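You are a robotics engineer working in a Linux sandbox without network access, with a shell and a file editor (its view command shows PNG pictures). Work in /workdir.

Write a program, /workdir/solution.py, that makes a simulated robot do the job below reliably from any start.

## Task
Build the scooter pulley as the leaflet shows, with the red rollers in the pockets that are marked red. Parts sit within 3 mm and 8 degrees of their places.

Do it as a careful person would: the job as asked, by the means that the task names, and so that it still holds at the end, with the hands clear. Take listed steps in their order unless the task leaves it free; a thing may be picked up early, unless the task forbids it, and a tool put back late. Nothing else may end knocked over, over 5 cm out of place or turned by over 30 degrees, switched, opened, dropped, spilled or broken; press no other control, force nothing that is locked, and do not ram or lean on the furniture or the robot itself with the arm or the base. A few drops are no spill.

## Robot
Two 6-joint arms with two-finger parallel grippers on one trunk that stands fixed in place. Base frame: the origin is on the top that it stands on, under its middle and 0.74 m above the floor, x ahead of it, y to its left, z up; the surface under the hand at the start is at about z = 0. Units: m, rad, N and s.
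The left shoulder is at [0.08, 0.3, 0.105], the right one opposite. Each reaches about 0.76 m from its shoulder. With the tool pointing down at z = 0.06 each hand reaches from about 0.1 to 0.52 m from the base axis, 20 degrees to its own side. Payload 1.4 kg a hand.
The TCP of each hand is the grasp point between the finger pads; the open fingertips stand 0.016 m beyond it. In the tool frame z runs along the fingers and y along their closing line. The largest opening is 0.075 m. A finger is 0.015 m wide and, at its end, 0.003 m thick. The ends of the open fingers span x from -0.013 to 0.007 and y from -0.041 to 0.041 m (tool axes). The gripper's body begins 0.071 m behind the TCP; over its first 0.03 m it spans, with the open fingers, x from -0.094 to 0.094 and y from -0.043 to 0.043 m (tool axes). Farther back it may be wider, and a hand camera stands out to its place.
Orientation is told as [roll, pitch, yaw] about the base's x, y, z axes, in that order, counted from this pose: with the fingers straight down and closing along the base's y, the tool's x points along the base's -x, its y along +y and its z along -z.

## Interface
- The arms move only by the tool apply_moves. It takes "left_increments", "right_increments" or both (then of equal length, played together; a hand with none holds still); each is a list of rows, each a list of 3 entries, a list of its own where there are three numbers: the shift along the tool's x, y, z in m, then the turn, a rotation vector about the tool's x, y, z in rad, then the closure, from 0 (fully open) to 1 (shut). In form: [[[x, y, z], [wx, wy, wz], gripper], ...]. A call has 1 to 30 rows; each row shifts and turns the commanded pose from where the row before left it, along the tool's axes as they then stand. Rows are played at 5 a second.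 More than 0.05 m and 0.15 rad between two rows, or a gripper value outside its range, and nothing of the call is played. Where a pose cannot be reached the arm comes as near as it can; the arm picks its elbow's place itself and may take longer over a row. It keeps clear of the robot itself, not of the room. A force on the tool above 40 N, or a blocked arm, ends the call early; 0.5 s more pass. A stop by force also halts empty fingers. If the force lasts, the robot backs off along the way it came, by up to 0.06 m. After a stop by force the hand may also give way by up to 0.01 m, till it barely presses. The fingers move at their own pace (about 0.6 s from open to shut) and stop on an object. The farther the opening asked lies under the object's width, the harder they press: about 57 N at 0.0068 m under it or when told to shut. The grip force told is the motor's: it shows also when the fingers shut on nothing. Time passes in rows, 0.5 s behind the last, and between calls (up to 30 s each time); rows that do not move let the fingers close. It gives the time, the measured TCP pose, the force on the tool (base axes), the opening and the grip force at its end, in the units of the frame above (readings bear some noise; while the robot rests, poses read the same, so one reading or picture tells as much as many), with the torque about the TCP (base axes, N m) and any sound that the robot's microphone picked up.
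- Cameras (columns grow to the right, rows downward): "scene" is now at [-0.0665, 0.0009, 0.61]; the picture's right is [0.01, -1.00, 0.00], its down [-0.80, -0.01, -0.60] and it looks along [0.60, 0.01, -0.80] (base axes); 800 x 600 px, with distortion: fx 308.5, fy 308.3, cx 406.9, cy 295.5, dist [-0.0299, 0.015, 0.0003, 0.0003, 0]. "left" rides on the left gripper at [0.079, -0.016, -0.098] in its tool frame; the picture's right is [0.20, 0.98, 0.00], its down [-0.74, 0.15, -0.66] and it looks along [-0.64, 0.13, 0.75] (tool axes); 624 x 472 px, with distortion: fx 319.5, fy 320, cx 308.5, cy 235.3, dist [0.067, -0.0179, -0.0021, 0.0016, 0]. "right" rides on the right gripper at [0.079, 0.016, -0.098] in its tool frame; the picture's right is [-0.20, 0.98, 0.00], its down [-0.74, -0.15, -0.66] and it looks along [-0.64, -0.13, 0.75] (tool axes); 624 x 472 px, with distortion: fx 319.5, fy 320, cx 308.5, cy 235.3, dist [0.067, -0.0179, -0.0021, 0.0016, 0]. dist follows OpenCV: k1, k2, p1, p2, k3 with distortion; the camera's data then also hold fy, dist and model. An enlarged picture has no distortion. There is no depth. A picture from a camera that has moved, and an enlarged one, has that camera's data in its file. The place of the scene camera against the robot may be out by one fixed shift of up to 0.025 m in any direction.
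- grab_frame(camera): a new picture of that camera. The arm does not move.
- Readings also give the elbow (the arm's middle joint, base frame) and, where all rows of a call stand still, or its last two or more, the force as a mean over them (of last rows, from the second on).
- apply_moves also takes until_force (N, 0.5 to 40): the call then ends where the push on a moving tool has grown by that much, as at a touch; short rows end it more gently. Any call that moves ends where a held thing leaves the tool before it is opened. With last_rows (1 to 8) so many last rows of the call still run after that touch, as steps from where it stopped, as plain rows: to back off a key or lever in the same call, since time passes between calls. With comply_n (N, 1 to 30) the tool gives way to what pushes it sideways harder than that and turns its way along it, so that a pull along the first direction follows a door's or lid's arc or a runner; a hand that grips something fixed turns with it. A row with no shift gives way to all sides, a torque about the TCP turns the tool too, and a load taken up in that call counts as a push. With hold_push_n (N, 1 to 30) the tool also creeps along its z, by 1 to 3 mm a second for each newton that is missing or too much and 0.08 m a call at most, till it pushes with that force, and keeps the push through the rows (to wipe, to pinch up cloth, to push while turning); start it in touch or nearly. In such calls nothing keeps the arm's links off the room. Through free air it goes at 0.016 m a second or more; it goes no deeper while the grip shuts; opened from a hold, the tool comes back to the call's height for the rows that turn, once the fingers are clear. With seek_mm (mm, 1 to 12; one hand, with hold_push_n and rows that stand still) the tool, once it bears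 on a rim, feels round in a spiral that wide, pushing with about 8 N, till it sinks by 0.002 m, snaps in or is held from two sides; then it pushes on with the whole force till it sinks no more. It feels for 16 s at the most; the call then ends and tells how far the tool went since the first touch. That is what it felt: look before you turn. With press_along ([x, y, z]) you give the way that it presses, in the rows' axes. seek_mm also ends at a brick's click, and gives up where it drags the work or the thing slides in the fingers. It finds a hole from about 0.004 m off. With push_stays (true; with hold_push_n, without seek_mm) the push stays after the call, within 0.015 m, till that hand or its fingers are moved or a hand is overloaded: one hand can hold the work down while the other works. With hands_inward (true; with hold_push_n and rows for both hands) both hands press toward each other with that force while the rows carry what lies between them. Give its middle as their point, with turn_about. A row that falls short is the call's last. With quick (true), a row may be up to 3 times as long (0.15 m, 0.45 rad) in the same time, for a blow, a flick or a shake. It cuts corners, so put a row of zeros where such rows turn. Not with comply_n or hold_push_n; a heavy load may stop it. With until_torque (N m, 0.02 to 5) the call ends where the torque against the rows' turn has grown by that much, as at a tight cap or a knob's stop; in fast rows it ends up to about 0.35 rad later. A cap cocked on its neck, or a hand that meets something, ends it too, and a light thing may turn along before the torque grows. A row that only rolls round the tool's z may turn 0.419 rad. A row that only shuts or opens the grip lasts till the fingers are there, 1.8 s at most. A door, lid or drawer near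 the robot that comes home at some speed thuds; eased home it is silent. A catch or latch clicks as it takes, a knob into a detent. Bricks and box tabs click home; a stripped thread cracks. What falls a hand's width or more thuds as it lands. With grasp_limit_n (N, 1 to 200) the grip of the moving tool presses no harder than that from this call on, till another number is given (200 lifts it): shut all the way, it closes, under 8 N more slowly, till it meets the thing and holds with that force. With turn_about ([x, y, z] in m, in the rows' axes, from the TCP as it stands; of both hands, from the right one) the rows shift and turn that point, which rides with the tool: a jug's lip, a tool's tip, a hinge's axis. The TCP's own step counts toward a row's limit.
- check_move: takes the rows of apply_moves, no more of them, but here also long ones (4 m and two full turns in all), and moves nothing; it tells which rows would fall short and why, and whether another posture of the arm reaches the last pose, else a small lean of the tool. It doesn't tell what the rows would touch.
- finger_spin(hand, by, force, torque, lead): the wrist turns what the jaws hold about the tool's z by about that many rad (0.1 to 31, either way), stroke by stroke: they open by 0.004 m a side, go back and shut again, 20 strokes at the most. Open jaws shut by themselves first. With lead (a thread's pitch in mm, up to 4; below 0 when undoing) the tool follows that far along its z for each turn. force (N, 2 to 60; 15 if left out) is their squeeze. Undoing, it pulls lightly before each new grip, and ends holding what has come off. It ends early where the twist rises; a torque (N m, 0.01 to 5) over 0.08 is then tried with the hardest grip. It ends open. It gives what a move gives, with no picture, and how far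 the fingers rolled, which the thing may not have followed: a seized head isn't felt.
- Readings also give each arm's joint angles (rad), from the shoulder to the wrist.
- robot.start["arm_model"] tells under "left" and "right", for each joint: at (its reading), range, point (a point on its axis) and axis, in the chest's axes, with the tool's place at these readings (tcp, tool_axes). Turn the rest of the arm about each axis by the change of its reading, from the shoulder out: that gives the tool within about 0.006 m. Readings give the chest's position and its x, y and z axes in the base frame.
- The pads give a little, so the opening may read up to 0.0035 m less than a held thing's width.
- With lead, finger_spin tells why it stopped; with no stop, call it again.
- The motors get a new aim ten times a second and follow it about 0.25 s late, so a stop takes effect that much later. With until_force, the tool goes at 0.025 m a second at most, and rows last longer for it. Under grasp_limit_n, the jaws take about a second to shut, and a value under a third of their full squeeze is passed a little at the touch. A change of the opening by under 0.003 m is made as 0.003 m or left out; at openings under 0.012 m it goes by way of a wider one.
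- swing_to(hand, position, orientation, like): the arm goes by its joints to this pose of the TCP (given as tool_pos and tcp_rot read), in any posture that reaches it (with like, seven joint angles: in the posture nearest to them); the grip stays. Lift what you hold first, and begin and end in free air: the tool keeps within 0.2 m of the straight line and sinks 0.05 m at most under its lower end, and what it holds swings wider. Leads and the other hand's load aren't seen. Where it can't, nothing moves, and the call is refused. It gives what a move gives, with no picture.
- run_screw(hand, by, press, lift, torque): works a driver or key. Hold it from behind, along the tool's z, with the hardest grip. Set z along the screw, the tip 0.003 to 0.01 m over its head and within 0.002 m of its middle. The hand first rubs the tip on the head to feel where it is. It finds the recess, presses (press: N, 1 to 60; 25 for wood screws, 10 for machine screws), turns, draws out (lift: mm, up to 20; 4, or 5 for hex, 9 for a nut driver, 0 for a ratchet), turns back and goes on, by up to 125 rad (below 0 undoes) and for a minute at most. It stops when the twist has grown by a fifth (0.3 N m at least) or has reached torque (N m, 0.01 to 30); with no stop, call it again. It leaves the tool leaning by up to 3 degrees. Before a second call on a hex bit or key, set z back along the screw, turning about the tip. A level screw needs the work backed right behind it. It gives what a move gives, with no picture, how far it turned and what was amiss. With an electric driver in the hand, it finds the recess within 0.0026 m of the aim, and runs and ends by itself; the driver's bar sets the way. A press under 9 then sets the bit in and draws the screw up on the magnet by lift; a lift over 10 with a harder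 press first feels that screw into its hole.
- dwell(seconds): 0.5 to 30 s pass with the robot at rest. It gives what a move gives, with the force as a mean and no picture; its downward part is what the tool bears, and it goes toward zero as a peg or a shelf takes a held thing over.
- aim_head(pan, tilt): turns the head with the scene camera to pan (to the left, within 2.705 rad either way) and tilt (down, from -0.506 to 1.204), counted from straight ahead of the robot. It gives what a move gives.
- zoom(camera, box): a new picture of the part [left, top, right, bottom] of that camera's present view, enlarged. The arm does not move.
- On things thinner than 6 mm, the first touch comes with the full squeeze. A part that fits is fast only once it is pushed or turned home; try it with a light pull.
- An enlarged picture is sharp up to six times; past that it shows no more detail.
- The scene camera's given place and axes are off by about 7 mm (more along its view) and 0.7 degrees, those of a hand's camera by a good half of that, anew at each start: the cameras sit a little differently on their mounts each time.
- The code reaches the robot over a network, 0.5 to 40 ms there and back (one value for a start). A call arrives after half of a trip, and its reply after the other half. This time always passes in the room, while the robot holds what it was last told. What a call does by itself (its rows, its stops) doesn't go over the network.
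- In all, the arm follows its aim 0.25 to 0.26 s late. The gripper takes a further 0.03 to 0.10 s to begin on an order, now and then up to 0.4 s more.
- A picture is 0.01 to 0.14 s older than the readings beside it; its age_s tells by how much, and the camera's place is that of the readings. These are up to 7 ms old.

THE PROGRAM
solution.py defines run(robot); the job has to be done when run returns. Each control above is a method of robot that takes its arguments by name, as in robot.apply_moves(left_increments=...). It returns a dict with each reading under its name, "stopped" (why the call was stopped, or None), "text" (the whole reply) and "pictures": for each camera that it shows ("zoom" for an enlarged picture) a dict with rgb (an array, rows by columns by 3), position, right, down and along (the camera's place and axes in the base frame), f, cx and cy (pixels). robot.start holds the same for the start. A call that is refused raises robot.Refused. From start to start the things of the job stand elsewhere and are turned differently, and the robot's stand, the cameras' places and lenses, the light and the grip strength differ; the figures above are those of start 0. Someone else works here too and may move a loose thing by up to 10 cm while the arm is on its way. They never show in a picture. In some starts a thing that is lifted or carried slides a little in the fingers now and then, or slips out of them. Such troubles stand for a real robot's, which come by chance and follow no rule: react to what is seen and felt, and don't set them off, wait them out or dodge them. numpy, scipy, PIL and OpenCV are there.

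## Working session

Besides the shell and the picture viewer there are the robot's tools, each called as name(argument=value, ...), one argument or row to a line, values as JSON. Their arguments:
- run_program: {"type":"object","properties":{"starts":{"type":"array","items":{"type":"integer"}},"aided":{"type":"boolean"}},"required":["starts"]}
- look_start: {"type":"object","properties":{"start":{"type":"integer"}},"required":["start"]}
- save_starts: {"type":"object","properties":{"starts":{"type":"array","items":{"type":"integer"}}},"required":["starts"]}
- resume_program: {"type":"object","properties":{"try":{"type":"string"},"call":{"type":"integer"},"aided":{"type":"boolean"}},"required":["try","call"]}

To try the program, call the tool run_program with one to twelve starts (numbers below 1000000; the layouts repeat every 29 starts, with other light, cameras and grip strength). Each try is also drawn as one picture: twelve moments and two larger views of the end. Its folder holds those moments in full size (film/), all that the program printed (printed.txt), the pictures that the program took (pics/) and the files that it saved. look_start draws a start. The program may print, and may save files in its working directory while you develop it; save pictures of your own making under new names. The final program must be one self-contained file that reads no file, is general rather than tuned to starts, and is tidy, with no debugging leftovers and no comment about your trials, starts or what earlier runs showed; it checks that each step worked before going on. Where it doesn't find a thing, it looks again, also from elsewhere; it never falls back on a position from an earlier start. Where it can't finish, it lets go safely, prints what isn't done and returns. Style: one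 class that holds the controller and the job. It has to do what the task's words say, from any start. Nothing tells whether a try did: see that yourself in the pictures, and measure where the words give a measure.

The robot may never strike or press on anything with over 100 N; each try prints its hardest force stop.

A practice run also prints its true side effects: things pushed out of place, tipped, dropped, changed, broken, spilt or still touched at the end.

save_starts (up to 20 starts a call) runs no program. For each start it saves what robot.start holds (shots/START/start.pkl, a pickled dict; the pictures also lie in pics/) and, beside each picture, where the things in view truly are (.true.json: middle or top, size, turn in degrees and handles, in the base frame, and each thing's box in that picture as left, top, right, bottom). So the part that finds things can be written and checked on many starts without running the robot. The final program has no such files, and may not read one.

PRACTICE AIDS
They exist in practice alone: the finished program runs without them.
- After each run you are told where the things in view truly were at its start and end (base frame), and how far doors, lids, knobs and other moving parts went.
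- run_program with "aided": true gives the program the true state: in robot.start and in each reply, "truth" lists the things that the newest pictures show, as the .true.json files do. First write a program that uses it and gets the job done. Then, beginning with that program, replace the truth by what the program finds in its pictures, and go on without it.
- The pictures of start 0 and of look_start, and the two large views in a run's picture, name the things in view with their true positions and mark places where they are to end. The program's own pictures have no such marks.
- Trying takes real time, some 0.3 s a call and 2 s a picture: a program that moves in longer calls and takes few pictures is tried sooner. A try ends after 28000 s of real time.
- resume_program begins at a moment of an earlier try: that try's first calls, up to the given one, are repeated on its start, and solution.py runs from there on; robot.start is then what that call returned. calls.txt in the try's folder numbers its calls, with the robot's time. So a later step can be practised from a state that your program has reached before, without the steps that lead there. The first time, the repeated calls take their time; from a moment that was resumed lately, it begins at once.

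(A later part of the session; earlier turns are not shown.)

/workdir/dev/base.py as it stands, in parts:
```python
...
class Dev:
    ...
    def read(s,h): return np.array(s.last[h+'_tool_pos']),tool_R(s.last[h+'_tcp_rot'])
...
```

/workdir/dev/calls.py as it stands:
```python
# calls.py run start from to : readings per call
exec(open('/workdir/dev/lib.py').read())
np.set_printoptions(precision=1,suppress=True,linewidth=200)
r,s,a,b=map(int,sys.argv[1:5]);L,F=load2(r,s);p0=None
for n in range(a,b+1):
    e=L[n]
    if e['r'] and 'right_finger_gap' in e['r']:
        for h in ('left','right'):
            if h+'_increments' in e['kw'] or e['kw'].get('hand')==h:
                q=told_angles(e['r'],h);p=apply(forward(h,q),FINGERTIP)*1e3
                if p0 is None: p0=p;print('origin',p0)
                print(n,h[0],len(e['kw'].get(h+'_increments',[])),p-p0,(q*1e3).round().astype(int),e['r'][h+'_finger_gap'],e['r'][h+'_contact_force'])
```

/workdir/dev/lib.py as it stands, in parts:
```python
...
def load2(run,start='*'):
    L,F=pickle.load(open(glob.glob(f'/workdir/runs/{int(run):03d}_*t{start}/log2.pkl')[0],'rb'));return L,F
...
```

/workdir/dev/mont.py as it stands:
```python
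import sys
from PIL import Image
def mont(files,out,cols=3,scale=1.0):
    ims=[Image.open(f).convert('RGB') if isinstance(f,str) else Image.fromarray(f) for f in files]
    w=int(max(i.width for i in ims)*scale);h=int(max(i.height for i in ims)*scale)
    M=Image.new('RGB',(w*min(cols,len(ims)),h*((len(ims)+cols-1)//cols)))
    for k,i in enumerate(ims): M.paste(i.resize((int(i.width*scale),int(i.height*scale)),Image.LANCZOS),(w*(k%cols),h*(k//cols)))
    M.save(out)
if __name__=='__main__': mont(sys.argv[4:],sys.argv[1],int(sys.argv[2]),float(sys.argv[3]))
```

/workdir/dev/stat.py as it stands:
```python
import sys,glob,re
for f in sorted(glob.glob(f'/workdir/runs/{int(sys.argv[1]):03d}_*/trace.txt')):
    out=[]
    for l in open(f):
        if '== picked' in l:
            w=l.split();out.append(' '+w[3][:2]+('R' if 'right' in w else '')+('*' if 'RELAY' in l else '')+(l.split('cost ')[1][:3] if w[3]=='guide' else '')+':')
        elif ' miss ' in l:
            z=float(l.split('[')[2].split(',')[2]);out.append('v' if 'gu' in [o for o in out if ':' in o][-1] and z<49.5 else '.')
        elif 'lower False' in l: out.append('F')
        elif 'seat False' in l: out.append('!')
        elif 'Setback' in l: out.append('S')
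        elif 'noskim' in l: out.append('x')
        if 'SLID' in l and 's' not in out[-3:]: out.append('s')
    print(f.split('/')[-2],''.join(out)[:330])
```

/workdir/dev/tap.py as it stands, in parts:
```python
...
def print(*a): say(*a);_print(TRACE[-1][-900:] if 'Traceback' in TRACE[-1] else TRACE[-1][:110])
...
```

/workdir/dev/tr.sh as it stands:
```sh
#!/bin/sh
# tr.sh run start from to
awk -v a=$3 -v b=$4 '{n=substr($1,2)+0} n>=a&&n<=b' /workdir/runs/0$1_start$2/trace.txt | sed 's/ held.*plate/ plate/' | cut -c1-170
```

run_program(
  starts=[77,78,79,80,81,82,85,86,87,89,90,112],
  aided=true,
)

```text
start 77: the program ran to its end; ended at 600 s after 380 calls; force stops 0; side effects: none; picture: runs/036_start77/film.png
truly, at the start (base frame, m): red roller middle [0.226, 0.151, 0.024], turned 6.0 degrees; yellow roller middle [0.2, 0.4, 0.024], turned 6.0 degrees; red roller middle [0.231, 0.097, 0.024], turned 6.0 degrees; yellow roller middle [0.195, 0.455, 0.024], turned 6.0 degrees; red roller middle [0.237, 0.042, 0.024], turned 6.0 degrees; yellow roller middle [0.189, 0.509, 0.024], turned 6.0 degrees; pulley boss middle [0.425, 0.23, 0.029], turned 2.0 degrees; ramp plate middle [0.309, 0.522, 0.03], turned -84.0 degrees; guide shoe middle [0.344, 0.382, 0.023], turned 17.0 degrees; guide shoe middle [0.375, 0.115, 0.023], turned -81.0 degrees; guide shoe middle [0.372, 0.058, 0.023], turned -38.0 degrees; pulley sheave middle [0.278, 0.282, 0.037], turned -84.0 degrees; pulley board middle [0.298, 0.284, 0.015], turned -84.0 degrees
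truly, at the end (base frame, m): yellow roller middle [0.301, 0.271, 0.034], turned -26.0 degrees; yellow roller middle [0.276, 0.307, 0.034], turned -87.0 degrees; pulley boss middle [0.278, 0.282, 0.029], turned 0.0 degrees; ramp plate middle [0.278, 0.283, 0.051], turned -87.0 degrees; guide shoe middle [0.301, 0.248, 0.049], turned -57.0 degrees; guide shoe middle [0.296, 0.319, 0.049], turned 63.0 degrees; guide shoe middle [0.238, 0.28, 0.049], turned -176.0 degrees; pulley sheave middle [0.278, 0.282, 0.037], turned -86.0 degrees; pulley board middle [0.298, 0.284, 0.015], turned -84.0 degrees
[376] The pulley is built.

start 78: the program ran to its end; ended at 559 s after 332 calls; force stops 0; side effects: none; picture: runs/036_start78/film.png
truly, at the start (base frame, m): red roller middle [0.267, 0.097, 0.024], turned -40.0 degrees; yellow roller middle [0.427, 0.289, 0.024], turned -40.0 degrees; red roller middle [0.231, 0.054, 0.024], turned -40.0 degrees; yellow roller middle [0.462, 0.331, 0.024], turned -40.0 degrees; red roller middle [0.196, 0.012, 0.024], turned -40.0 degrees; yellow roller middle [0.497, 0.373, 0.024], turned -40.0 degrees; pulley boss middle [0.301, 0.058, 0.029], turned 120.0 degrees; ramp plate middle [0.59, 0.296, 0.03], turned -130.0 degrees; guide shoe middle [0.302, -0.026, 0.023], turned -84.0 degrees; guide shoe middle [0.507, 0.088, 0.023], turned -79.0 degrees; guide shoe middle [0.218, -0.13, 0.023], turned 56.0 degrees; pulley sheave middle [0.397, 0.151, 0.037], turned -130.0 degrees; pulley board middle [0.412, 0.138, 0.015], turned -130.0 degrees; leaflet middle [0.584, -0.049, 0.133], turned -130.0 degrees
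truly, at the end (base frame, m): yellow roller middle [0.372, 0.155, 0.034], turned 168.0 degrees; yellow roller middle [0.405, 0.126, 0.034], turned -72.0 degrees; yellow roller middle [0.413, 0.17, 0.034], turned 49.0 degrees; pulley boss middle [0.397, 0.151, 0.029], turned 116.0 degrees; ramp plate middle [0.396, 0.151, 0.051], turned -131.0 degrees; guide shoe middle [0.435, 0.164, 0.049], turned 18.0 degrees; guide shoe middle [0.389, 0.111, 0.049], turned -102.0 degrees; guide shoe middle [0.366, 0.177, 0.049], turned 138.0 degrees
[329] The pulley is built.

start 79: the program ran to its end; ended at 624 s after 361 calls; force stops 0; side effects: none; picture: runs/036_start79/film.png
truly, at the start (base frame, m): red roller middle [0.282, 0.13, 0.024], turned -48.0 degrees; yellow roller middle [0.469, 0.296, 0.024], turned -48.0 degrees; red roller middle [0.241, 0.094, 0.024], turned -48.0 degrees; yellow roller middle [0.511, 0.333, 0.024], turned -48.0 degrees; red roller middle [0.2, 0.057, 0.024], turned -48.0 degrees; yellow roller middle [0.552, 0.369, 0.024], turned -48.0 degrees; pulley boss middle [0.53, 0.261, 0.029], turned 103.0 degrees; ramp plate middle [0.632, 0.279, 0.03], turned -138.0 degrees; guide shoe middle [0.38, -0.045, 0.023], turned 41.0 degrees; guide shoe middle [0.372, 0.009, 0.023], turned -30.0 degrees; guide shoe middle [0.224, -0.107, 0.023], turned 38.0 degrees; pulley sheave middle [0.419, 0.164, 0.037], turned -138.0 degrees; pulley board middle [0.433, 0.149, 0.015], turned -138.0 degrees; leaflet middle [0.615, -0.035, 0.133], turned -138.0 degrees
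truly, at the end (base frame, m): yellow roller middle [0.395, 0.172, 0.034], turned 160.0 degrees; yellow roller middle [0.424, 0.139, 0.034], turned -79.0 degrees; yellow roller middle [0.439, 0.181, 0.034], turned 40.0 degrees; pulley boss middle [0.419, 0.164, 0.029], turned 94.0 degrees; ramp plate middle [0.419, 0.164, 0.051], turned -19.0 degrees; guide shoe middle [0.406, 0.126, 0.049], turned -109.0 degrees; guide shoe middle [0.458, 0.171, 0.049], turned 10.0 degrees; guide shoe middle [0.393, 0.195, 0.049], turned 131.0 degrees
[358] The pulley is built.

start 80: the program ran to its end; ended at 574 s after 331 calls; force stops 0; side effects: none; picture: runs/036_start80/film.png
truly, at the start (base frame, m): red roller middle [0.472, -0.298, 0.024], turned 52.0 degrees; yellow roller middle [0.276, -0.143, 0.024], turned 52.0 degrees; red roller middle [0.515, -0.332, 0.024], turned 52.0 degrees; yellow roller middle [0.233, -0.109, 0.024], turned 52.0 degrees; red roller middle [0.558, -0.366, 0.024], turned 52.0 degrees; yellow roller middle [0.19, -0.075, 0.024], turned 52.0 degrees; pulley boss middle [0.364, -0.096, 0.029], turned -132.0 degrees; ramp plate middle [0.264, 0.02, 0.03], turned -38.0 degrees; guide shoe middle [0.619, -0.162, 0.023], turned -77.0 degrees; guide shoe middle [0.572, -0.318, 0.023], turned -68.0 degrees; guide shoe middle [0.691, -0.232, 0.023], turned -154.0 degrees; leaflet middle [0.623, 0.017, 0.133], turned -38.0 degrees; pulley board middle [0.427, -0.154, 0.015], turned -38.0 degrees; pulley sheave middle [0.414, -0.169, 0.037], turned -38.0 degrees
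truly, at the end (base frame, m): pulley boss middle [0.415, -0.17, 0.029], turned -121.0 degrees; ramp plate middle [0.415, -0.17, 0.051], turned -157.0 degrees; guide shoe middle [0.455, -0.175, 0.049], turned -7.0 degrees; guide shoe middle [0.39, -0.202, 0.049], turned -128.0 degrees; guide shoe middle [0.399, -0.132, 0.049], turned 113.0 degrees
[329] The pulley is built.

start 81: the program ran to its end; ended at 650 s after 378 calls; force stops 0; side effects: none; picture: runs/036_start81/film.png
truly, at the start (base frame, m): red roller middle [0.281, 0.112, 0.024], turned -51.0 degrees; yellow roller middle [0.474, 0.271, 0.024], turned -51.0 degrees; red roller middle [0.239, 0.077, 0.024], turned -51.0 degrees; yellow roller middle [0.516, 0.306, 0.024], turned -51.0 degrees; red roller middle [0.196, 0.042, 0.024], turned -51.0 degrees; yellow roller middle [0.559, 0.341, 0.024], turned -51.0 degrees; pulley boss middle [0.324, -0.038, 0.029], turned 70.0 degrees; ramp plate middle [0.635, 0.248, 0.03], turned -141.0 degrees; guide shoe middle [0.471, 0.203, 0.023], turned 99.0 degrees; guide shoe middle [0.53, 0.071, 0.023], turned -66.0 degrees; guide shoe middle [0.221, -0.069, 0.023], turned 55.0 degrees; pulley sheave middle [0.419, 0.141, 0.037], turned -141.0 degrees; pulley board middle [0.432, 0.126, 0.015], turned -141.0 degrees; leaflet middle [0.589, -0.073, 0.133], turned -140.0 degrees
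truly, at the end (base frame, m): yellow roller middle [0.423, 0.116, 0.034], turned -82.0 degrees; yellow roller middle [0.439, 0.157, 0.034], turned -142.0 degrees; yellow roller middle [0.396, 0.151, 0.034], turned 158.0 degrees; pulley boss middle [0.419, 0.141, 0.029], turned 75.0 degrees; ramp plate middle [0.419, 0.141, 0.051], turned -22.0 degrees; guide shoe middle [0.46, 0.147, 0.049], turned 8.0 degrees; guide shoe middle [0.394, 0.173, 0.049], turned 128.0 degrees; guide shoe middle [0.404, 0.104, 0.049], turned -112.0 degrees
[165] Setback: the yellow roller is no longer where it was seen
[375] The pulley is built.

start 82: the program ran to its end; ended at 603 s after 347 calls; force stops 0; side effects: none; picture: runs/036_start82/film.png
truly, at the start (base frame, m): red roller middle [0.26, 0.091, 0.024], turned -45.0 degrees; yellow roller middle [0.436, 0.268, 0.024], turned -45.0 degrees; red roller middle [0.222, 0.052, 0.024], turned -45.0 degrees; yellow roller middle [0.475, 0.308, 0.024], turned -45.0 degrees; red roller middle [0.183, 0.013, 0.024], turned -45.0 degrees; yellow roller middle [0.514, 0.347, 0.024], turned -45.0 degrees; pulley boss middle [0.404, -0.01, 0.029], turned 58.0 degrees; ramp plate middle [0.599, 0.262, 0.03], turned -135.0 degrees; guide shoe middle [0.422, -0.059, 0.023], turned -126.0 degrees; guide shoe middle [0.317, 0.095, 0.023], turned 52.0 degrees; guide shoe middle [0.143, -0.082, 0.023], turned -92.0 degrees; pulley sheave middle [0.395, 0.134, 0.037], turned -135.0 degrees; pulley board middle [0.409, 0.12, 0.015], turned -135.0 degrees; leaflet middle [0.601, -0.053, 0.133], turned -135.0 degrees
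truly, at the end (base frame, m): yellow roller middle [0.37, 0.14, 0.034], turned 166.0 degrees; yellow roller middle [0.4, 0.109, 0.034], turned -75.0 degrees; yellow roller middle [0.412, 0.152, 0.034], turned 44.0 degrees; pulley boss middle [0.394, 0.134, 0.029], turned 69.0 degrees; ramp plate middle [0.394, 0.133, 0.051], turned -136.0 degrees; guide shoe middle [0.365, 0.162, 0.049], turned 134.0 degrees; guide shoe middle [0.384, 0.094, 0.049], turned -106.0 degrees; guide shoe middle [0.434, 0.143, 0.049], turned 15.0 degrees
[243] Setback: the guide shoe is no longer where it was seen
[344] The pulley is built.

start 85: the program ran to its end; ended at 1475 s after 816 calls; force stops 1, the hardest at 40 N; side effects: none; picture: runs/036_start85/film.png
truly, at the start (base frame, m): red roller middle [0.409, 0.02, 0.024], turned -90.0 degrees; yellow roller middle [0.659, 0.019, 0.024], turned -90.0 degrees; red roller middle [0.354, 0.02, 0.024], turned -90.0 degrees; yellow roller middle [0.714, 0.018, 0.024], turned -90.0 degrees; red roller middle [0.299, 0.02, 0.024], turned -90.0 degrees; yellow roller middle [0.769, 0.018, 0.024], turned -90.0 degrees; pulley boss middle [0.348, -0.186, 0.029], turned 110.0 degrees; ramp plate middle [0.768, -0.102, 0.03], turned 180.0 degrees; guide shoe middle [0.385, -0.104, 0.023], turned -39.0 degrees; guide shoe middle [0.602, -0.196, 0.023], turned 142.0 degrees; guide shoe middle [0.22, -0.061, 0.023], turned 56.0 degrees; leaflet middle [0.536, -0.323, 0.133], turned 180.0 degrees; pulley board middle [0.534, -0.066, 0.015], turned 180.0 degrees; pulley sheave middle [0.534, -0.046, 0.037], turned 180.0 degrees
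truly, at the end (base frame, m): yellow roller middle [0.495, -0.043, 0.034], turned 60.0 degrees; yellow roller middle [0.495, 0.001, 0.034], turned -60.0 degrees; pulley boss middle [0.508, -0.021, 0.029], turned 120.0 degrees; ramp plate middle [0.507, -0.021, 0.051], turned 60.0 degrees; guide shoe middle [0.543, -0.041, 0.049], turned -30.0 degrees; guide shoe middle [0.473, -0.041, 0.049], turned -150.0 degrees; guide shoe middle [0.508, 0.02, 0.049], turned 90.0 degrees; leaflet middle [0.536, -0.323, 0.133], turned 180.0 degrees; pulley board middle [0.508, -0.04, 0.015], turned 180.0 degrees; pulley sheave middle [0.508, -0.021, 0.037], turned 180.0 degrees
[207] Setback: the red roller does not go into its seat
[365] drew board [-28.1,28.5,-0.0] now [515.8,-48.9] 179.43
[375] Setback: a move ended early: stopped in row 2 (left hand): the force on the tool passed its limit at 40 
[814] The pulley is built.

start 86: the program ran to its end; ended at 586 s after 348 calls; force stops 0; side effects: none; picture: runs/036_start86/film.png
truly, at the start (base frame, m): red roller middle [0.201, 0.034, 0.024], turned -42.0 degrees; yellow roller middle [0.369, 0.22, 0.024], turned -42.0 degrees; red roller middle [0.164, -0.006, 0.024], turned -42.0 degrees; yellow roller middle [0.405, 0.261, 0.024], turned -42.0 degrees; red roller middle [0.127, -0.047, 0.024], turned -42.0 degrees; yellow roller middle [0.442, 0.302, 0.024], turned -42.0 degrees; pulley boss middle [0.5, 0.075, 0.029], turned 100.0 degrees; ramp plate middle [0.532, 0.221, 0.03], turned -132.0 degrees; guide shoe middle [0.256, -0.081, 0.023], turned -134.0 degrees; guide shoe middle [0.391, 0.188, 0.023], turned -153.0 degrees; guide shoe middle [0.149, -0.071, 0.023], turned 121.0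 degrees; pulley sheave middle [0.333, 0.084, 0.037], turned -132.0 degrees; pulley board middle [0.348, 0.07, 0.015], turned -132.0 degrees; leaflet middle [0.537, -0.1, 0.133], turned -132.0 degrees
truly, at the end (base frame, m): yellow roller middle [0.308, 0.088, 0.034], turned 167.0 degrees; yellow roller middle [0.349, 0.102, 0.034], turned 49.0 degrees; yellow roller middle [0.341, 0.059, 0.034], turned -72.0 degrees; pulley boss middle [0.333, 0.083, 0.029], turned 98.0 degrees; ramp plate middle [0.333, 0.082, 0.051], turned -132.0 degrees; guide shoe middle [0.371, 0.095, 0.049], turned 18.0 degrees; guide shoe middle [0.325, 0.043, 0.049], turned -102.0 degrees; guide shoe middle [0.303, 0.109, 0.049], turned 138.0 degrees
[346] The pulley is built.

start 87: the program ran to its end; ended at 518 s after 307 calls; force stops 0; side effects: none; picture: runs/036_start87/film.png
truly, at the start (base frame, m): red roller middle [0.206, 0.031, 0.024], turned -40.0 degrees; yellow roller middle [0.365, 0.224, 0.024], turned -40.0 degrees; red roller middle [0.171, -0.011, 0.024], turned -40.0 degrees; yellow roller middle [0.4, 0.267, 0.024], turned -40.0 degrees; red roller middle [0.136, -0.053, 0.024], turned -40.0 degrees; yellow roller middle [0.435, 0.309, 0.024], turned -40.0 degrees; pulley boss middle [0.476, 0.033, 0.029], turned 7.0 degrees; ramp plate middle [0.528, 0.232, 0.03], turned -130.0 degrees; guide shoe middle [0.201, -0.049, 0.023], turned 131.0 degrees; guide shoe middle [0.375, -0.1, 0.023], turned 52.0 degrees; guide shoe middle [0.222, -0.165, 0.023], turned 139.0 degrees; pulley sheave middle [0.336, 0.086, 0.037], turned -130.0 degrees; pulley board middle [0.351, 0.073, 0.015], turned -130.0 degrees; leaflet middle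 [0.548, -0.089, 0.133], turned -130.0 degrees
truly, at the end (base frame, m): yellow roller middle [0.353, 0.106, 0.034], turned 47.0 degrees; yellow roller middle [0.344, 0.063, 0.034], turned -73.0 degrees; yellow roller middle [0.311, 0.092, 0.034], turned 166.0 degrees; pulley boss middle [0.336, 0.086, 0.029], turned 9.0 degrees; ramp plate middle [0.336, 0.086, 0.051], turned -132.0 degrees; guide shoe middle [0.374, 0.099, 0.049], turned 18.0 degrees; guide shoe middle [0.327, 0.047, 0.049], turned -102.0 degrees; guide shoe middle [0.305, 0.114, 0.049], turned 139.0 degrees
[304] The pulley is built.

start 89: the program ran to its end; ended at 611 s after 342 calls; force stops 0; side effects: none; picture: runs/036_start89/film.png
truly, at the start (base frame, m): red roller middle [0.281, 0.131, 0.024], turned -50.0 degrees; yellow roller middle [0.472, 0.293, 0.024], turned -50.0 degrees; red roller middle [0.239, 0.096, 0.024], turned -50.0 degrees; yellow roller middle [0.514, 0.329, 0.024], turned -50.0 degrees; red roller middle [0.197, 0.06, 0.024], turned -50.0 degrees; yellow roller middle [0.556, 0.364, 0.024], turned -50.0 degrees; pulley boss middle [0.386, 0.008, 0.029], turned -102.0 degrees; ramp plate middle [0.633, 0.272, 0.03], turned -140.0 degrees; guide shoe middle [0.432, 0.055, 0.023], turned -140.0 degrees; guide shoe middle [0.504, 0.069, 0.023], turned -173.0 degrees; guide shoe middle [0.274, -0.108, 0.023], turned -169.0 degrees; pulley sheave middle [0.419, 0.162, 0.037], turned -140.0 degrees; pulley board middle [0.432, 0.147, 0.015], turned -140.0 degrees; leaflet middle [0.596, -0.047, 0.133], turned -140.0 degrees
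truly, at the end (base frame, m): yellow roller middle [0.424, 0.137, 0.034], turned -80.0 degrees; yellow roller middle [0.395, 0.171, 0.034], turned 158.0 degrees; yellow roller middle [0.439, 0.179, 0.034], turned 40.0 degrees; pulley boss middle [0.419, 0.163, 0.029], turned -103.0 degrees; ramp plate middle [0.419, 0.162, 0.051], turned -20.0 degrees; guide shoe middle [0.459, 0.17, 0.049], turned 10.0 degrees; guide shoe middle [0.393, 0.193, 0.049], turned 130.0 degrees; guide shoe middle [0.405, 0.124, 0.049], turned -110.0 degrees
[339] The pulley is built.

start 90: the program ran to its end; ended at 571 s after 329 calls; force stops 0; side effects: none; picture: runs/036_start90/film.png
truly, at the start (base frame, m): red roller middle [0.27, 0.136, 0.024], turned -47.0 degrees; yellow roller middle [0.453, 0.306, 0.024], turned -47.0 degrees; red roller middle [0.23, 0.099, 0.024], turned -47.0 degrees; yellow roller middle [0.494, 0.344, 0.024], turned -47.0 degrees; red roller middle [0.189, 0.061, 0.024], turned -47.0 degrees; yellow roller middle [0.534, 0.381, 0.024], turned -47.0 degrees; pulley boss middle [0.368, 0.04, 0.029], turned -26.0 degrees; ramp plate middle [0.616, 0.293, 0.03], turned -137.0 degrees; guide shoe middle [0.337, -0.05, 0.023], turned -169.0 degrees; guide shoe middle [0.451, 0.007, 0.023], turned 166.0 degrees; guide shoe middle [0.249, -0.088, 0.023], turned 155.0 degrees; pulley sheave middle [0.406, 0.173, 0.037], turned -137.0 degrees; pulley board middle [0.42, 0.159, 0.015], turned -137.0 degrees; leaflet middle [0.559, -0.064, 0.133], turned -138.0 degrees
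truly, at the end (base frame, m): yellow roller middle [0.381, 0.18, 0.034], turned 165.0 degrees; yellow roller middle [0.413, 0.148, 0.034], turned -75.0 degrees; yellow roller middle [0.424, 0.191, 0.034], turned 45.0 degrees; pulley boss middle [0.406, 0.173, 0.029], turned -26.0 degrees; ramp plate middle [0.406, 0.173, 0.051], turned -135.0 degrees; guide shoe middle [0.378, 0.202, 0.049], turned 135.0 degrees; guide shoe middle [0.445, 0.184, 0.049], turned 14.0 degrees; guide shoe middle [0.395, 0.134, 0.049], turned -105.0 degrees
[326] The pulley is built.

start 112: the program ran to its end; ended at 672 s after 394 calls; force stops 0; side effects: none; picture: runs/036_start112/film.png
truly, at the start (base frame, m): red roller middle [0.371, 0.01, 0.024], turned -93.0 degrees; yellow roller middle [0.62, -0.005, 0.024], turned -93.0 degrees; red roller middle [0.316, 0.013, 0.024], turned -93.0 degrees; yellow roller middle [0.675, -0.008, 0.024], turned -93.0 degrees; red roller middle [0.261, 0.017, 0.024], turned -93.0 degrees; yellow roller middle [0.73, -0.011, 0.024], turned -93.0 degrees; pulley boss middle [0.358, -0.123, 0.029], turned 92.0 degrees; ramp plate middle [0.723, -0.131, 0.03], turned 177.0 degrees; guide shoe middle [0.467, -0.169, 0.023], turned -2.0 degrees; guide shoe middle [0.375, -0.027, 0.023], turned 5.0 degrees; guide shoe middle [0.216, -0.051, 0.023], turned 65.0 degrees; leaflet middle [0.483, -0.347, 0.133], turned 179.0 degrees; pulley board middle [0.49, -0.082, 0.015], turned 177.0 degrees; pulley sheave middle [0.492, -0.062, 0.037], turned 177.0 degrees
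truly, at the end (base frame, m): red roller middle [0.479, -0.015, 0.034], turned 58.0 degrees; yellow roller middle [0.452, -0.059, 0.034], turned -121.0 degrees; red roller middle [0.478, -0.06, 0.034], turned -62.0 degrees; yellow roller middle [0.492, -0.038, 0.034], turned -2.0 degrees; red roller middle [0.439, -0.037, 0.034], turned 178.0 degrees; yellow roller middle [0.777, -0.005, 0.024], turned 99.0 degrees; pulley boss middle [0.466, -0.037, 0.029], turned -43.0 degrees; ramp plate middle [0.698, -0.105, 0.03], turned 177.0 degrees; guide shoe middle [0.443, -0.144, 0.023], turned -1.0 degrees; guide shoe middle [0.35, -0.002, 0.023], turned 5.0 degrees; guide shoe middle [0.191, -0.029, 0.023], turned 66.0 degrees; leaflet middle [0.483, -0.347, 0.133], turned 179.0 degrees; pulley board middle [0.464, -0.056, 0.015], turned 177.0 degrees; pulley sheave middle [0.465, -0.037, 0.037], turned 178.0 degrees
[219] Setback: the red roller does not go into its seat
[338] Setback: the yellow roller is no longer where it was seen
[367] drew board [-26.6,29.8,-0.0] now [481.9,-48.1] 177.12
[367] Setback: the yellow roller is out of reach
[370] Setback: the yellow roller is out of reach
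[373] Setback: the yellow roller is out of reach
[376] Setback: the yellow roller is out of reach
[379] Setback: the yellow roller is out of reach
[382] Setback: the yellow roller is out of reach
[385] Setback: the yellow roller is out of reach
[388] Setback: the yellow roller is out of reach
[391] Setback: the yellow roller is out of reach
[394] Setback: the yellow roller is out of reach
[394] Stopped: the yellow roller is out of reach
[394] Not done: yellow roller, ramp plate, guide shoe, guide shoe, guide shoe
```

```bash
cd /workdir
python dev/verdict.py 36; python dev/stat.py 36 | grep -E "85|112"; sh dev/tr.sh 36 112 325 372 | cut -c1-160
```

```text
036_start112 ('CHECK', ['B', 'R0', 'R2', 'R4', 'Y1', 'Y3'], {}) worst 1.8 mm 1 deg sheave turned 1.0 force 19 []
036_start77 OK worst 1.1 mm 1 deg sheave turned -2.0 force 7 []
036_start78 OK worst 1.4 mm 1 deg sheave turned -2.0 force 12 []
036_start79 OK worst 1.9 mm 1 deg sheave turned -1.0 force 6 []
036_start80 OK worst 1.2 mm 1 deg sheave turned 1.0 force 5 []
036_start81 OK worst 1.2 mm 1 deg sheave turned -1.0 force 6 []
036_start82 OK worst 1.7 mm 1 deg sheave turned 0.0 force 4 []
036_start85 OK worst 1.2 mm 0 deg sheave turned 0.0 force 18 []
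036_start86 OK worst 1.2 mm 2 deg sheave turned 1.0 force 9 []
036_start87 OK worst 1.7 mm 2 deg sheave turned -2.0 force 6 []
036_start89 OK worst 1.1 mm 2 deg sheave turned 0.0 force 5 []
036_start90 OK worst 0.8 mm 1 deg sheave turned 2.0 force 7 []
036_start112  boR:..... reR:... reR:x.... re:x........F....F.....F.....F....FxS re:x....... yeR*: yeR:.... yeR*: yeR:x..s.SSSSSSSSSSS
036_start85  boR:..... reR:..... reR:xx...... re:x......F....F....F....F....FxS re:xx.... ye*: yeR:.......F... ye*:xx ye:x.....S ye*:x yeR: yeR:x........ raR*:x raR:............s raR:...s...s.. ra:.... gu0.8:.....vs...s.v guR3.3:x..vvvvvvv guR*7.6:x gu*4.6: guR3.8:.....vvvv
[327]   miss [0.4,-0.4,28.7,-0.1,0.6,0.2] q 0.75 0.74 held [-2.8,-0.1,2.4,-0.0,-0.0,-0.2] SLID 
[329]   miss [1.1,-0.7,26.5,0.3,-0.3,-0.2] q 0.74 0.66 held [-2.5,-0.2,1.9,-0.2,0.0,-0.2] SLID 
[329]   lower True [1.1,-0.7,26.5,0.3,-0.3,-0.2] [2.2, 1.1, 0.6]
[334]   seat True [-1.4,-0.6,18.7,-1.3,0.0,-0.9] 0.73 [0.69 0.67 0.66 0.66] 
[338] Setback: the yellow roller is no longer where it was seen
[343] survey ram0.74 yel0.76 gui0.87 gui0.83 gui0.80
[357]   haul [0.0,0.0,0.0] [-2.4, 0.6, 1.7] 19.9
[357]   haul [-9.4,13.6,0.7] [10.8, -10.1, -8.8] 19.9
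[357]   haul [-14.5,18.2,1.1] [10.8, -10.5, -10.1] 19.9
[357]   haul [-17.2,21.1,0.7] [10.1, -10.5, -8.1] 19.9
[357]   haul [-22.6,26.2,0.6] [9.6, -9.7, -8.3] 19.9
[357]   haul [-25.2,29.4,1.0] [12.8, -10.3, -9.0] 19.9
[367] survey ram0.74 yel0.78 gui0.86 gui0.83 gui0.77
[367] drew board [-26.6,29.8,-0.0] now [481.9,-48.1] 177.12
[367] Setback: the yellow roller is out of reach
[370] survey ram0.74 yel0.78 gui0.86 gui0.82 gui0.77
[370] Setback: the yellow roller is out of reach
```

```bash
cd /workdir && cat > dev/track.py <<'EOF'
# track.py run start word from to : true places of the things with that word in their name, when they change
exec(open('/workdir/dev/lib.py').read())
L,F=load2(*sys.argv[1:3]);seen=set()
for n in range(int(sys.argv[4]),min(int(sys.argv[5]),len(L))):
    for x in (L[n]['r'] or {}).get('truth') or []:
        k=(x['name'],*x['centre'],x['yaw'],x['tilt'])
        if any(w in x['name'] for w in sys.argv[3].split(',')) and k not in seen: seen.add(k);print(n,L[n]['name'],*k)
EOF
python dev/track.py 036 112 yellow 300 370;  sh dev/tr.sh 36 85 335 400 | cut -c1-160; python dev/calls.py 036 85 366 385 | cut -c1-140
```

```text
300 zoom yellow roller 0.478 -0.085 0.034 -122.0 90
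300 zoom yellow roller 0.675 -0.008 0.024 -93.0 90
300 zoom yellow roller 0.73 -0.011 0.024 -93.0 90
304 apply_moves yellow roller 0.765 -0.014 0.024 91.0 90
305 apply_moves yellow roller 0.677 -0.01 0.03 81.0 90
305 apply_moves yellow roller 0.802 -0.027 0.024 99.0 90
306 apply_moves yellow roller 0.511 0.011 0.051 159.0 81
307 apply_moves yellow roller 0.416 0.007 0.042 167.0 80
308 swing_to yellow roller 0.415 0.006 0.041 167.0 80
310 apply_moves yellow roller 0.414 0.008 0.025 166.0 80
312 apply_moves yellow roller 0.412 0.007 0.024 127.0 90
313 apply_moves yellow roller 0.411 0.01 0.024 -53.0 90
320 apply_moves yellow roller 0.517 -0.062 0.061 -1.0 90
321 swing_to yellow roller 0.517 -0.062 0.062 -1.0 90
323 apply_moves yellow roller 0.516 -0.064 0.048 -2.0 90
324 apply_moves yellow roller 0.516 -0.064 0.044 -2.0 90
325 apply_moves yellow roller 0.516 -0.063 0.049 -1.0 90
326 apply_moves yellow roller 0.516 -0.064 0.046 -2.0 90
328 apply_moves yellow roller 0.517 -0.065 0.043 -2.0 90
330 apply_moves yellow roller 0.517 -0.065 0.041 -2.0 90
331 apply_moves yellow roller 0.517 -0.064 0.034 -2.0 90
353 apply_moves yellow roller 0.468 -0.075 0.034 -121.0 90
353 apply_moves yellow roller 0.507 -0.054 0.034 -2.0 90
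353 apply_moves yellow roller 0.792 -0.018 0.024 99.0 90
354 apply_moves yellow roller 0.463 -0.07 0.034 -121.0 90
354 apply_moves yellow roller 0.502 -0.049 0.034 -2.0 90
354 apply_moves yellow roller 0.787 -0.014 0.024 99.0 90
355 apply_moves yellow roller 0.46 -0.068 0.034 -121.0 90
355 apply_moves yellow roller 0.499 -0.047 0.034 -2.0 90
355 apply_moves yellow roller 0.785 -0.012 0.024 99.0 90
356 apply_moves yellow roller 0.455 -0.062 0.034 -121.0 90
356 apply_moves yellow roller 0.495 -0.041 0.034 -2.0 90
356 apply_moves yellow roller 0.78 -0.007 0.024 99.0 90
357 apply_moves yellow roller 0.452 -0.059 0.034 -121.0 90
357 apply_moves yellow roller 0.492 -0.038 0.034 -2.0 90
357 apply_moves yellow roller 0.777 -0.005 0.024 99.0 90
[335]   miss [0.4,0.1,34.8,0.3,0.1,-0.5] q 0.72 0.79 held [0.5,0.1,0.7,0.2,0.0,0.1]  
[337]   miss [-3.2,0.1,29.9,-0.6,0.4,-0.1] q 0.72 0.76 held [0.2,0.3,1.0,-0.2,-0.0,-0.0]  
[339]   miss [-2.4,0.2,27.6,-0.3,0.7,-0.2] q 0.71 0.76 held [0.4,0.2,0.6,0.1,-0.0,-0.1]  
[339]   lower True [-2.4,0.2,27.6,-0.3,0.7,-0.2] [4.3, -2.7, 1.0]
[344]   seat True [-2.0,-0.2,18.7,-1.6,0.0,2.0] 0.71 [0.76 0.77 0.77 0.76] 
[355]   haul [0.0,0.0,0.0] [-4.2, 2.6, 5.9] 19.8
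[355]   haul [-8.6,11.2,0.9] [10.7, -11.3, -7.9] 19.8
[355]   haul [-14.2,15.6,0.6] [10.0, -9.1, -7.5] 19.8
[355]   haul [-18.2,20.2,1.2] [11.1, -11.5, -9.3] 19.8
[355]   haul [-22.1,23.7,1.0] [11.5, -10.3, -8.8] 19.8
[355]   haul [-25.5,28.4,1.4] [11.4, -10.0, -9.1] 19.8
[365] survey ram0.74 yel0.81 gui0.79 gui0.71 gui0.70
[365] drew board [-28.1,28.5,-0.0] now [515.8,-48.9] 179.43
[370] sight yel0.73[173.2,-175.5,8.9]/90
[372] sight yel0.68[176.5,-172.4,12.1]/90
[375] ROBOT apply_moves ['stopped in row 2 (left hand): the force on the tool passed its limit at 40 N (the readings are from after the stop); the commanded pos
[375] Setback: a move ended early: stopped in row 2 (left hand): the force on the tool passed its limit at 40 N (the readings are from after the stop); the comm
[383] survey ram0.75 yel0.78 gui0.78 gui0.70 gui0.70
[388] sight yel0.76[176.2,-180.6,9.5]/90
[391] sight yel0.72[182.8,-176.0,12.9]/90
[397] == picked yellow roller left RELAY cost 12.15 gap 16.2 at [0.9,0.0,14.8] t 683.9
[397]   noskim
origin [679.6 103.5  70.9]
366 l 30 [0. 0. 0.] [ -250   915  -669 -1065   -46   819] 0.0297 [-2.8, 1.4, -0.6]
367 l 8 [ 76.3 -57.7  36.7] [ -323  1089  -805 -1529    43   791] 0.0297 [-2.5, 1.3, 0.5]
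368 l 0 [ 76.5 -56.4  37.2] [ -321  1087  -803 -1529    42   791] 0.0297 [0.6, -1.0, 0.4]
369 l 8 [ 77.9 -58.  -10.3] [ -325  1196  -906 -1449    52   791] 0.0297 [-0.6, 0.4, 1.1]
371 l 7 [ 76.3 -56.2 -32.5] [ -323  1274 -1032 -1334    50   787] 0.0297 [2.2, 0.1, -0.9]
373 l 14 [ 74.4 -53.  -36.9] [ -318  1230  -917 -1416    43   787] 0.0248 [0.5, 0.7, 0.9]
374 l 2 [ 74.6 -53.2 -42. ] [ -319  1241  -923 -1416    47   789] 0.0248 [-3.7, 1.2, 1.1]
375 l 2 [ 80.7 -49.9 -29. ] [ -314  1251  -976 -1395    54   787] 0.0 [0.6, -0.3, 0.3]
376 l 6 [ 80.1 -52.2  24.8] [ -316  1124  -847 -1499    49   789] 0.0 [3.3, -0.9, -0.1]
377 l 0 [ 80.  -52.1  22.3] [ -316  1127  -847 -1498    49   787] 0.0 [0.0, 1.2, 0.6]
378 l 30 [-495.1  435.7   20. ] [ 991 -204  525 -670  187  183] 0.0 [0.9, 0.0, 0.2]
379 l 12 [-721.3  416.8   42.6] [2005 -312  508 -550   -4   -7] 0.0 [0.3, 0.3, -0.8]
380 l 0 [-721.1  416.9   42.6] [2004 -312  508 -550   -4   -7] 0.0 [0.1, -0.1, -0.6]
384 l 30 [ 12.1 -10.5  54.8] [ -255   785  -489 -1330   -61   864] 0.03 [-0.9, 0.5, -0.5]
385 l 7 [ 83.5 -55.6  35.6] [ -316  1115  -824 -1559    45   840] 0.03 [-5.7, 2.6, 0.0]
```

```bash
cd /workdir && python dev/calls.py 036 112 292 308 | cut -c1-140; python - <<'EOF'
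exec(open('/workdir/dev/lib.py').read())
L,F=load2('036','112')
for n in range(292,308): print(n,L[n]['name'],L[n]['r'].get('clock'),[x['centre'] for x in L[n]['r'].get('truth') or [] if 'yellow' in x['name'] and x['centre'][0]>0.6])
EOF
sh dev/tr.sh 36 112 290 310; python dev/track.py 036 81 yellow 100 170; python dev/track.py 035 69 red 55 82;  python dev/track.py 035 74 boss 0 40
```

```text
origin [481.1 -83.6  39.3]
292 r 2 [0. 0. 0.] [ 471  866 -716 -286  119  532] 0.0129 [-0.4, -1.8, 1.2]
293 r 2 [ 0.4  0.3 -0. ] [ 473  866 -716 -288  114  531] 0.0187 [-0.3, 0.5, 1.0]
294 r 4 [ 0.4 -0.1 29.9] [ 473  895 -889 -147  112  531] 0.0187 [-3.6, -1.4, -1.2]
295 r 2 [ 0.4  0.3 30.8] [ 473  892 -887 -149  114  531] 0.0694 [0.3, -0.4, 1.2]
297 r 20 [204.3  75.3  67.9] [  485   967  -777 -1222  -284  -483] 0.0296 [0.5, 0.0, 1.2]
298 r 0 [203.6  76.7  69.2] [  487   965  -777 -1222  -283  -483] 0.0296 [-0.6, -0.6, -0.5]
299 r 8 [203.7  78.5  18. ] [  489  1087  -878 -1147  -284  -494] 0.0296 [0.0, 0.1, 0.6]
301 r 8 [203.1  71.1  -2.2] [  480  1171 -1009 -1033  -283  -485] 0.0296 [0.9, -0.4, 0.9]
303 r 5 [203.5  72.1 -12.2] [  480  1175  -978 -1067  -279  -485] 0.0246 [3.1, 2.1, 0.9]
304 r 6 [207.1  73.3 -12.5] [  482  1169  -948 -1114  -291  -489] 0.0246 [-1.7, -1.8, 0.3]
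305 r 2 [208.4  71.6  -6.7] [  482  1159  -944 -1117  -303  -492] 0.0164 [-0.3, 0.6, 0.1]
306 r 30 [41.1 99.3 13.2] [  536   569   -44 -1321   133  -293] 0.0164 [1.9, 0.3, -0.4]
307 r 12 [-55.3  96.2   4.2] [  592   330   342 -1435   259  -229] 0.0164 [1.3, 2.3, 0.4]
308 r 0 [-55.6  96.    2.6] [  592   332   345 -1438   259  -229] 0.0164 [0.4, -0.6, -0.6]
292 apply_moves 464.3 [[0.675, -0.008, 0.024], [0.73, -0.011, 0.024]]
293 apply_moves 465.5 [[0.675, -0.008, 0.024], [0.73, -0.011, 0.024]]
294 apply_moves 466.9 [[0.675, -0.008, 0.024], [0.73, -0.011, 0.024]]
295 apply_moves 468.6 [[0.675, -0.008, 0.024], [0.73, -0.011, 0.024]]
296 zoom None [[0.675, -0.008, 0.024], [0.73, -0.011, 0.024]]
297 apply_moves 475.4 [[0.675, -0.008, 0.024], [0.73, -0.011, 0.024]]
298 swing_to 476.1 [[0.675, -0.008, 0.024], [0.73, -0.011, 0.024]]
299 apply_moves 478.3 [[0.675, -0.008, 0.024], [0.73, -0.011, 0.024]]
300 zoom None [[0.675, -0.008, 0.024], [0.73, -0.011, 0.024]]
301 apply_moves 481.6 [[0.675, -0.008, 0.024], [0.73, -0.011, 0.024]]
302 zoom None [[0.675, -0.008, 0.024], [0.73, -0.011, 0.024]]
303 apply_moves 483.4 [[0.675, -0.008, 0.024], [0.73, -0.011, 0.024]]
304 apply_moves 485.2 [[0.675, -0.008, 0.024], [0.765, -0.014, 0.024]]
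305 apply_moves 486.3 [[0.677, -0.01, 0.03], [0.802, -0.027, 0.024]]
306 apply_moves 493.9 [[0.802, -0.027, 0.024]]
307 apply_moves 496.8 [[0.802, -0.027, 0.024]]
[291]   miss [0.4,0.6,26.7,-0.1,0.2,-0.1] q 0.71 0.5 held [0.3,-0.2,-0.8,-0.0,-0.0,-0.2]  
[291]   lower True [0.4,0.6,26.7,-0.1,0.2,-0.1] [-0.1, 1.2, 2.1]
[296]   seat True [-1.8,-0.1,19.7,-1.2,0.0,2.2] 0.72 [0.56 0.58 0.56 0.55] 
[300] sight yel0.60[141.8,-130.3,9.9]/90
[302] sight yel0.66[140.7,-131.3,10.0]/90
[305] == picked yellow roller right RELAY cost 3.84 gap 16.4 at [4.8,-0.0,13.4] t 486.3
100 apply_moves yellow roller 0.474 0.271 0.024 -51.0 90
100 apply_moves yellow roller 0.516 0.306 0.024 -51.0 90
100 apply_moves yellow roller 0.559 0.341 0.024 -51.0 90
146 apply_moves yellow roller 0.475 0.272 0.024 -66.0 90
147 apply_moves yellow roller 0.472 0.083 0.041 -73.0 90
148 apply_moves yellow roller 0.422 0.112 0.061 -91.0 90
151 apply_moves yellow roller 0.424 0.117 0.049 -79.0 90
153 apply_moves yellow roller 0.423 0.115 0.048 -68.0 90
155 apply_moves yellow roller 0.423 0.113 0.043 -77.0 90
157 apply_moves yellow roller 0.423 0.113 0.043 -78.0 90
158 apply_moves yellow roller 0.423 0.116 0.034 -81.0 90
164 apply_moves yellow roller 0.454 0.241 0.024 -107.0 90
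55 apply_moves red roller 0.236 0.08 0.024 -43.0 90
55 apply_moves red roller 0.198 0.04 0.024 -43.0 90
55 apply_moves red roller 0.161 0.0 0.024 -43.0 90
64 apply_moves red roller 0.272 0.124 0.036 -78.0 88
65 apply_moves red roller 0.361 0.155 0.065 -75.0 90
66 swing_to red roller 0.361 0.155 0.065 -74.0 90
68 apply_moves red roller 0.361 0.155 0.047 -76.0 90
70 apply_moves red roller 0.361 0.154 0.04 -75.0 90
72 apply_moves red roller 0.361 0.154 0.04 -74.0 90
73 apply_moves red roller 0.362 0.151 0.034 107.0 90
74 apply_moves red roller 0.361 0.151 0.034 107.0 90
79 apply_moves red roller 0.154 -0.019 0.024 46.0 90
80 zoom red roller 0.153 -0.02 0.024 46.0 90
81 apply_moves red roller 0.131 -0.043 0.024 46.0 90
0 start pulley boss 0.585 -0.247 0.029 105.0 0
35 apply_moves pulley boss 0.551 -0.21 0.029 106.0 0
36 swing_to pulley boss 0.545 -0.204 0.029 106.0 0
```

```bash
cd /workdir && awk '/picked red/{c++} c==3||c==4' runs/036_start112/trace.txt | head -52 | cut -c1-140; python dev/track.py 036 112 red 135 175 | tail -n +4
```

```text
[142] == picked red roller left  cost 0.66 gap 12.9 at [-4.6,0.0,13.4] t 249.5
[142]   noskim
[145]   miss [-0.9,-2.3,45.8,0.2,0.8,-0.4] q 0.67 0.65 held [-1.8,0.4,0.7,0.0,0.0,0.1]  
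[150]   miss [-0.8,2.4,34.9,-0.1,0.2,0.1] q 0.67 0.73 held [-1.7,0.4,0.5,0.0,0.0,0.1]  
[155]   miss [-2.3,-0.4,30.5,-0.1,0.2,0.1] q 0.67 0.69 held [-0.5,0.1,-0.7,-0.0,0.0,0.0]  
[160]   miss [2.4,-1.2,32.4,-0.2,-0.0,-0.2] q 0.66 0.65 held [-1.9,0.3,0.8,-0.0,0.0,0.1]  
[165]   miss [0.2,-0.1,34.0,-0.0,-0.1,-0.0] q 0.66 0.7 held [-1.7,0.4,0.5,0.0,0.0,0.1]  
[167]   miss [0.3,-0.5,30.5,0.4,-0.8,-0.2] q 0.67 0.77 held [-0.5,0.1,-0.8,-0.0,0.0,0.1]  
[169]   miss [0.5,-0.4,30.4,0.4,-0.8,-0.2] q 0.66 0.77 held [-0.4,0.1,-0.8,-0.0,-0.0,0.1]  
[171]   miss [1.1,-0.2,30.4,0.4,-1.0,-0.2] q 0.66 0.77 held [-0.5,0.1,-0.7,-0.0,0.0,0.0]  
[171]   lower False [1.1,-0.2,30.4,0.4,-1.0,-0.2] [-3.3, 2.6, 1.0]
[174]   miss [0.9,-0.4,31.2,-0.0,0.3,0.2] q 0.67 0.69 held [-0.6,0.1,-0.6,0.0,0.0,0.0]  
[176]   miss [0.7,-1.1,30.6,0.3,-0.5,-0.3] q 0.67 0.76 held [-0.5,0.1,-0.7,0.0,0.0,0.0]  
[178]   miss [2.3,-0.9,30.4,0.4,-1.0,-0.4] q 0.67 0.72 held [-0.4,0.1,-0.7,-0.0,0.0,0.0]  
[180]   miss [5.1,0.4,30.5,0.5,-1.8,-0.5] q 0.67 0.74 held [-0.6,0.1,-0.6,0.0,0.0,0.0]  
[180]   lower False [5.1,0.4,30.5,0.5,-1.8,-0.5] [1.1, -1.4, 2.0]
[182]   miss [-1.1,2.7,31.7,-0.2,0.2,0.1] q 0.67 0.74 held [-0.7,0.1,-0.5,0.0,0.0,0.1]  
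[184]   miss [2.1,-0.6,32.5,0.2,0.0,-0.1] q 0.66 0.66 held [-1.8,0.4,0.7,0.1,0.0,0.2]  
[186]   miss [0.6,-2.4,30.6,0.1,-0.7,-0.5] q 0.67 0.73 held [-0.4,0.1,-0.8,0.0,0.0,0.0]  
[188]   miss [2.7,0.7,30.4,0.3,-1.2,-0.3] q 0.66 0.77 held [-0.4,0.1,-0.7,-0.0,0.0,0.0]  
[190]   miss [4.0,1.2,30.4,0.4,-1.5,-0.2] q 0.67 0.75 held [-0.5,0.1,-0.6,0.0,0.0,0.0]  
[190]   lower False [4.0,1.2,30.4,0.4,-1.5,-0.2] [-1.0, 1.3, 1.5]
[194]   miss [-0.6,1.3,31.9,-0.0,0.2,0.2] q 0.66 0.73 held [-0.8,0.1,-0.4,0.0,0.0,0.1]  
[197]   miss [1.3,0.7,33.1,0.2,0.1,0.0] q 0.67 0.69 held [-1.8,0.3,0.7,0.0,0.0,0.1]  
[199]   miss [0.9,0.2,30.7,0.3,-0.8,-0.1] q 0.67 0.78 held [-0.4,0.1,-0.8,-0.0,0.0,0.0]  
[201]   miss [2.7,0.8,30.4,0.4,-1.0,-0.2] q 0.67 0.77 held [-0.4,0.1,-0.7,-0.0,0.0,0.1]  
[203]   miss [3.9,1.4,30.5,0.5,-1.3,-0.0] q 0.67 0.74 held [-0.4,0.1,-0.8,0.0,0.0,0.0]  
[203]   lower False [3.9,1.4,30.5,0.5,-1.3,-0.0] [-1.1, 1.2, 2.3]
[205]   miss [-0.0,-0.1,31.5,-0.1,0.4,0.2] q 0.67 0.71 held [-0.7,0.2,-0.5,-0.0,0.0,0.1]  
[207]   miss [1.1,-1.1,30.4,0.3,-0.7,-0.4] q 0.66 0.74 held [-0.4,0.1,-0.7,-0.0,-0.0,0.1]  
[209]   miss [1.8,-0.6,30.6,0.3,-0.9,-0.2] q 0.67 0.75 held [-0.4,0.1,-0.8,-0.0,0.0,0.1]  
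[211]   miss [4.9,0.4,30.5,0.7,-1.8,-0.3] q 0.66 0.73 held [-0.5,0.1,-0.7,-0.0,0.0,0.1]  
[211]   lower False [4.9,0.4,30.5,0.7,-1.8,-0.3] [-2.1, 2.7, 1.7]
[211]   noskim
[219] Setback: the red roller does not go into its seat
[223] sight red0.89[24.9,104.0,9.8]/90
[225] == picked red roller left  cost 0.08 gap 12.9 at [-3.3,-0.0,13.4] t 348.4
[225]   noskim
[229]   miss [-2.6,-0.0,40.6,-0.3,0.8,-0.1] q 0.67 0.75 held [1.1,0.3,2.5,0.3,-0.0,0.2]  
[232]   miss [-1.6,1.3,31.9,-0.2,0.4,0.3] q 0.67 0.68 held [1.5,0.2,2.1,0.2,0.0,0.2]  
[236]   miss [1.1,-0.9,33.6,-0.1,-0.1,0.1] q 0.66 0.7 held [0.9,0.4,2.9,0.2,0.0,0.2]  
[238]   miss [0.1,1.1,34.5,0.3,0.1,0.4] q 0.67 0.73 held [0.8,0.4,2.8,0.1,0.0,0.1]  
[241]   miss [-1.7,-0.9,32.7,-0.5,0.2,-0.2] q 0.67 0.65 held [1.4,0.2,2.2,0.4,0.0,0.1]  
[244]   miss [1.7,0.0,33.1,0.3,-0.0,0.1] q 0.67 0.66 held [0.8,0.4,2.9,0.1,0.0,0.2]  
[246]   miss [-0.5,-0.3,26.4,0.5,-0.2,0.2] q 0.66 0.77 held [2.3,0.1,1.0,-0.0,0.0,0.1]  
[246]   lower True [-0.5,-0.3,26.4,0.5,-0.2,0.2] [1.2, 0.7, -0.3]
[251]   seat True [-2.1,0.3,18.9,-0.7,0.0,-1.5] 0.67 [0.63 0.63 0.58 0.22] 
[258] sight yel0.58[119.3,-80.0,11.9]/90
[262] == picked yellow roller right RELAY cost 7.07 gap 16.4 at [-0.7,0.0,15.1] t 414.0
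[274] sight yel0.88[-71.7,90.0,6.5]/90
[276] == picked yellow roller right  cost 0.58 gap 12.9 at [-3.0,0.0,13.7] t 442.1
[279]   miss [5.6,1.8,45.0,-0.1,-0.9,0.1] q 0.72 0.6 held [0.5,-0.2,-1.0,-0.1,-0.0,-0.1]  
142 apply_moves red roller 0.316 0.013 0.024 -113.0 90
143 apply_moves red roller 0.5 -0.086 0.061 -63.0 90
146 apply_moves red roller 0.503 -0.083 0.046 -63.0 90
147 apply_moves red roller 0.503 -0.082 0.047 -63.0 90
148 apply_moves red roller 0.503 -0.083 0.047 -62.0 90
149 apply_moves red roller 0.504 -0.084 0.05 -63.0 90
151 apply_moves red roller 0.503 -0.084 0.047 -62.0 90
153 apply_moves red roller 0.504 -0.087 0.052 -63.0 90
154 apply_moves red roller 0.502 -0.085 0.046 -63.0 90
156 apply_moves red roller 0.504 -0.087 0.051 -62.0 90
157 apply_moves red roller 0.504 -0.088 0.05 -63.0 90
158 apply_moves red roller 0.503 -0.087 0.047 -63.0 90
159 apply_moves red roller 0.503 -0.088 0.048 -63.0 90
161 apply_moves red roller 0.501 -0.087 0.048 -63.0 90
162 apply_moves red roller 0.503 -0.085 0.047 -62.0 90
163 apply_moves red roller 0.503 -0.086 0.047 -62.0 90
164 apply_moves red roller 0.503 -0.086 0.049 -63.0 90
166 apply_moves red roller 0.504 -0.088 0.046 -62.0 90
172 apply_moves red roller 0.503 -0.086 0.047 -63.0 90
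173 apply_moves red roller 0.504 -0.088 0.047 -62.0 90
```

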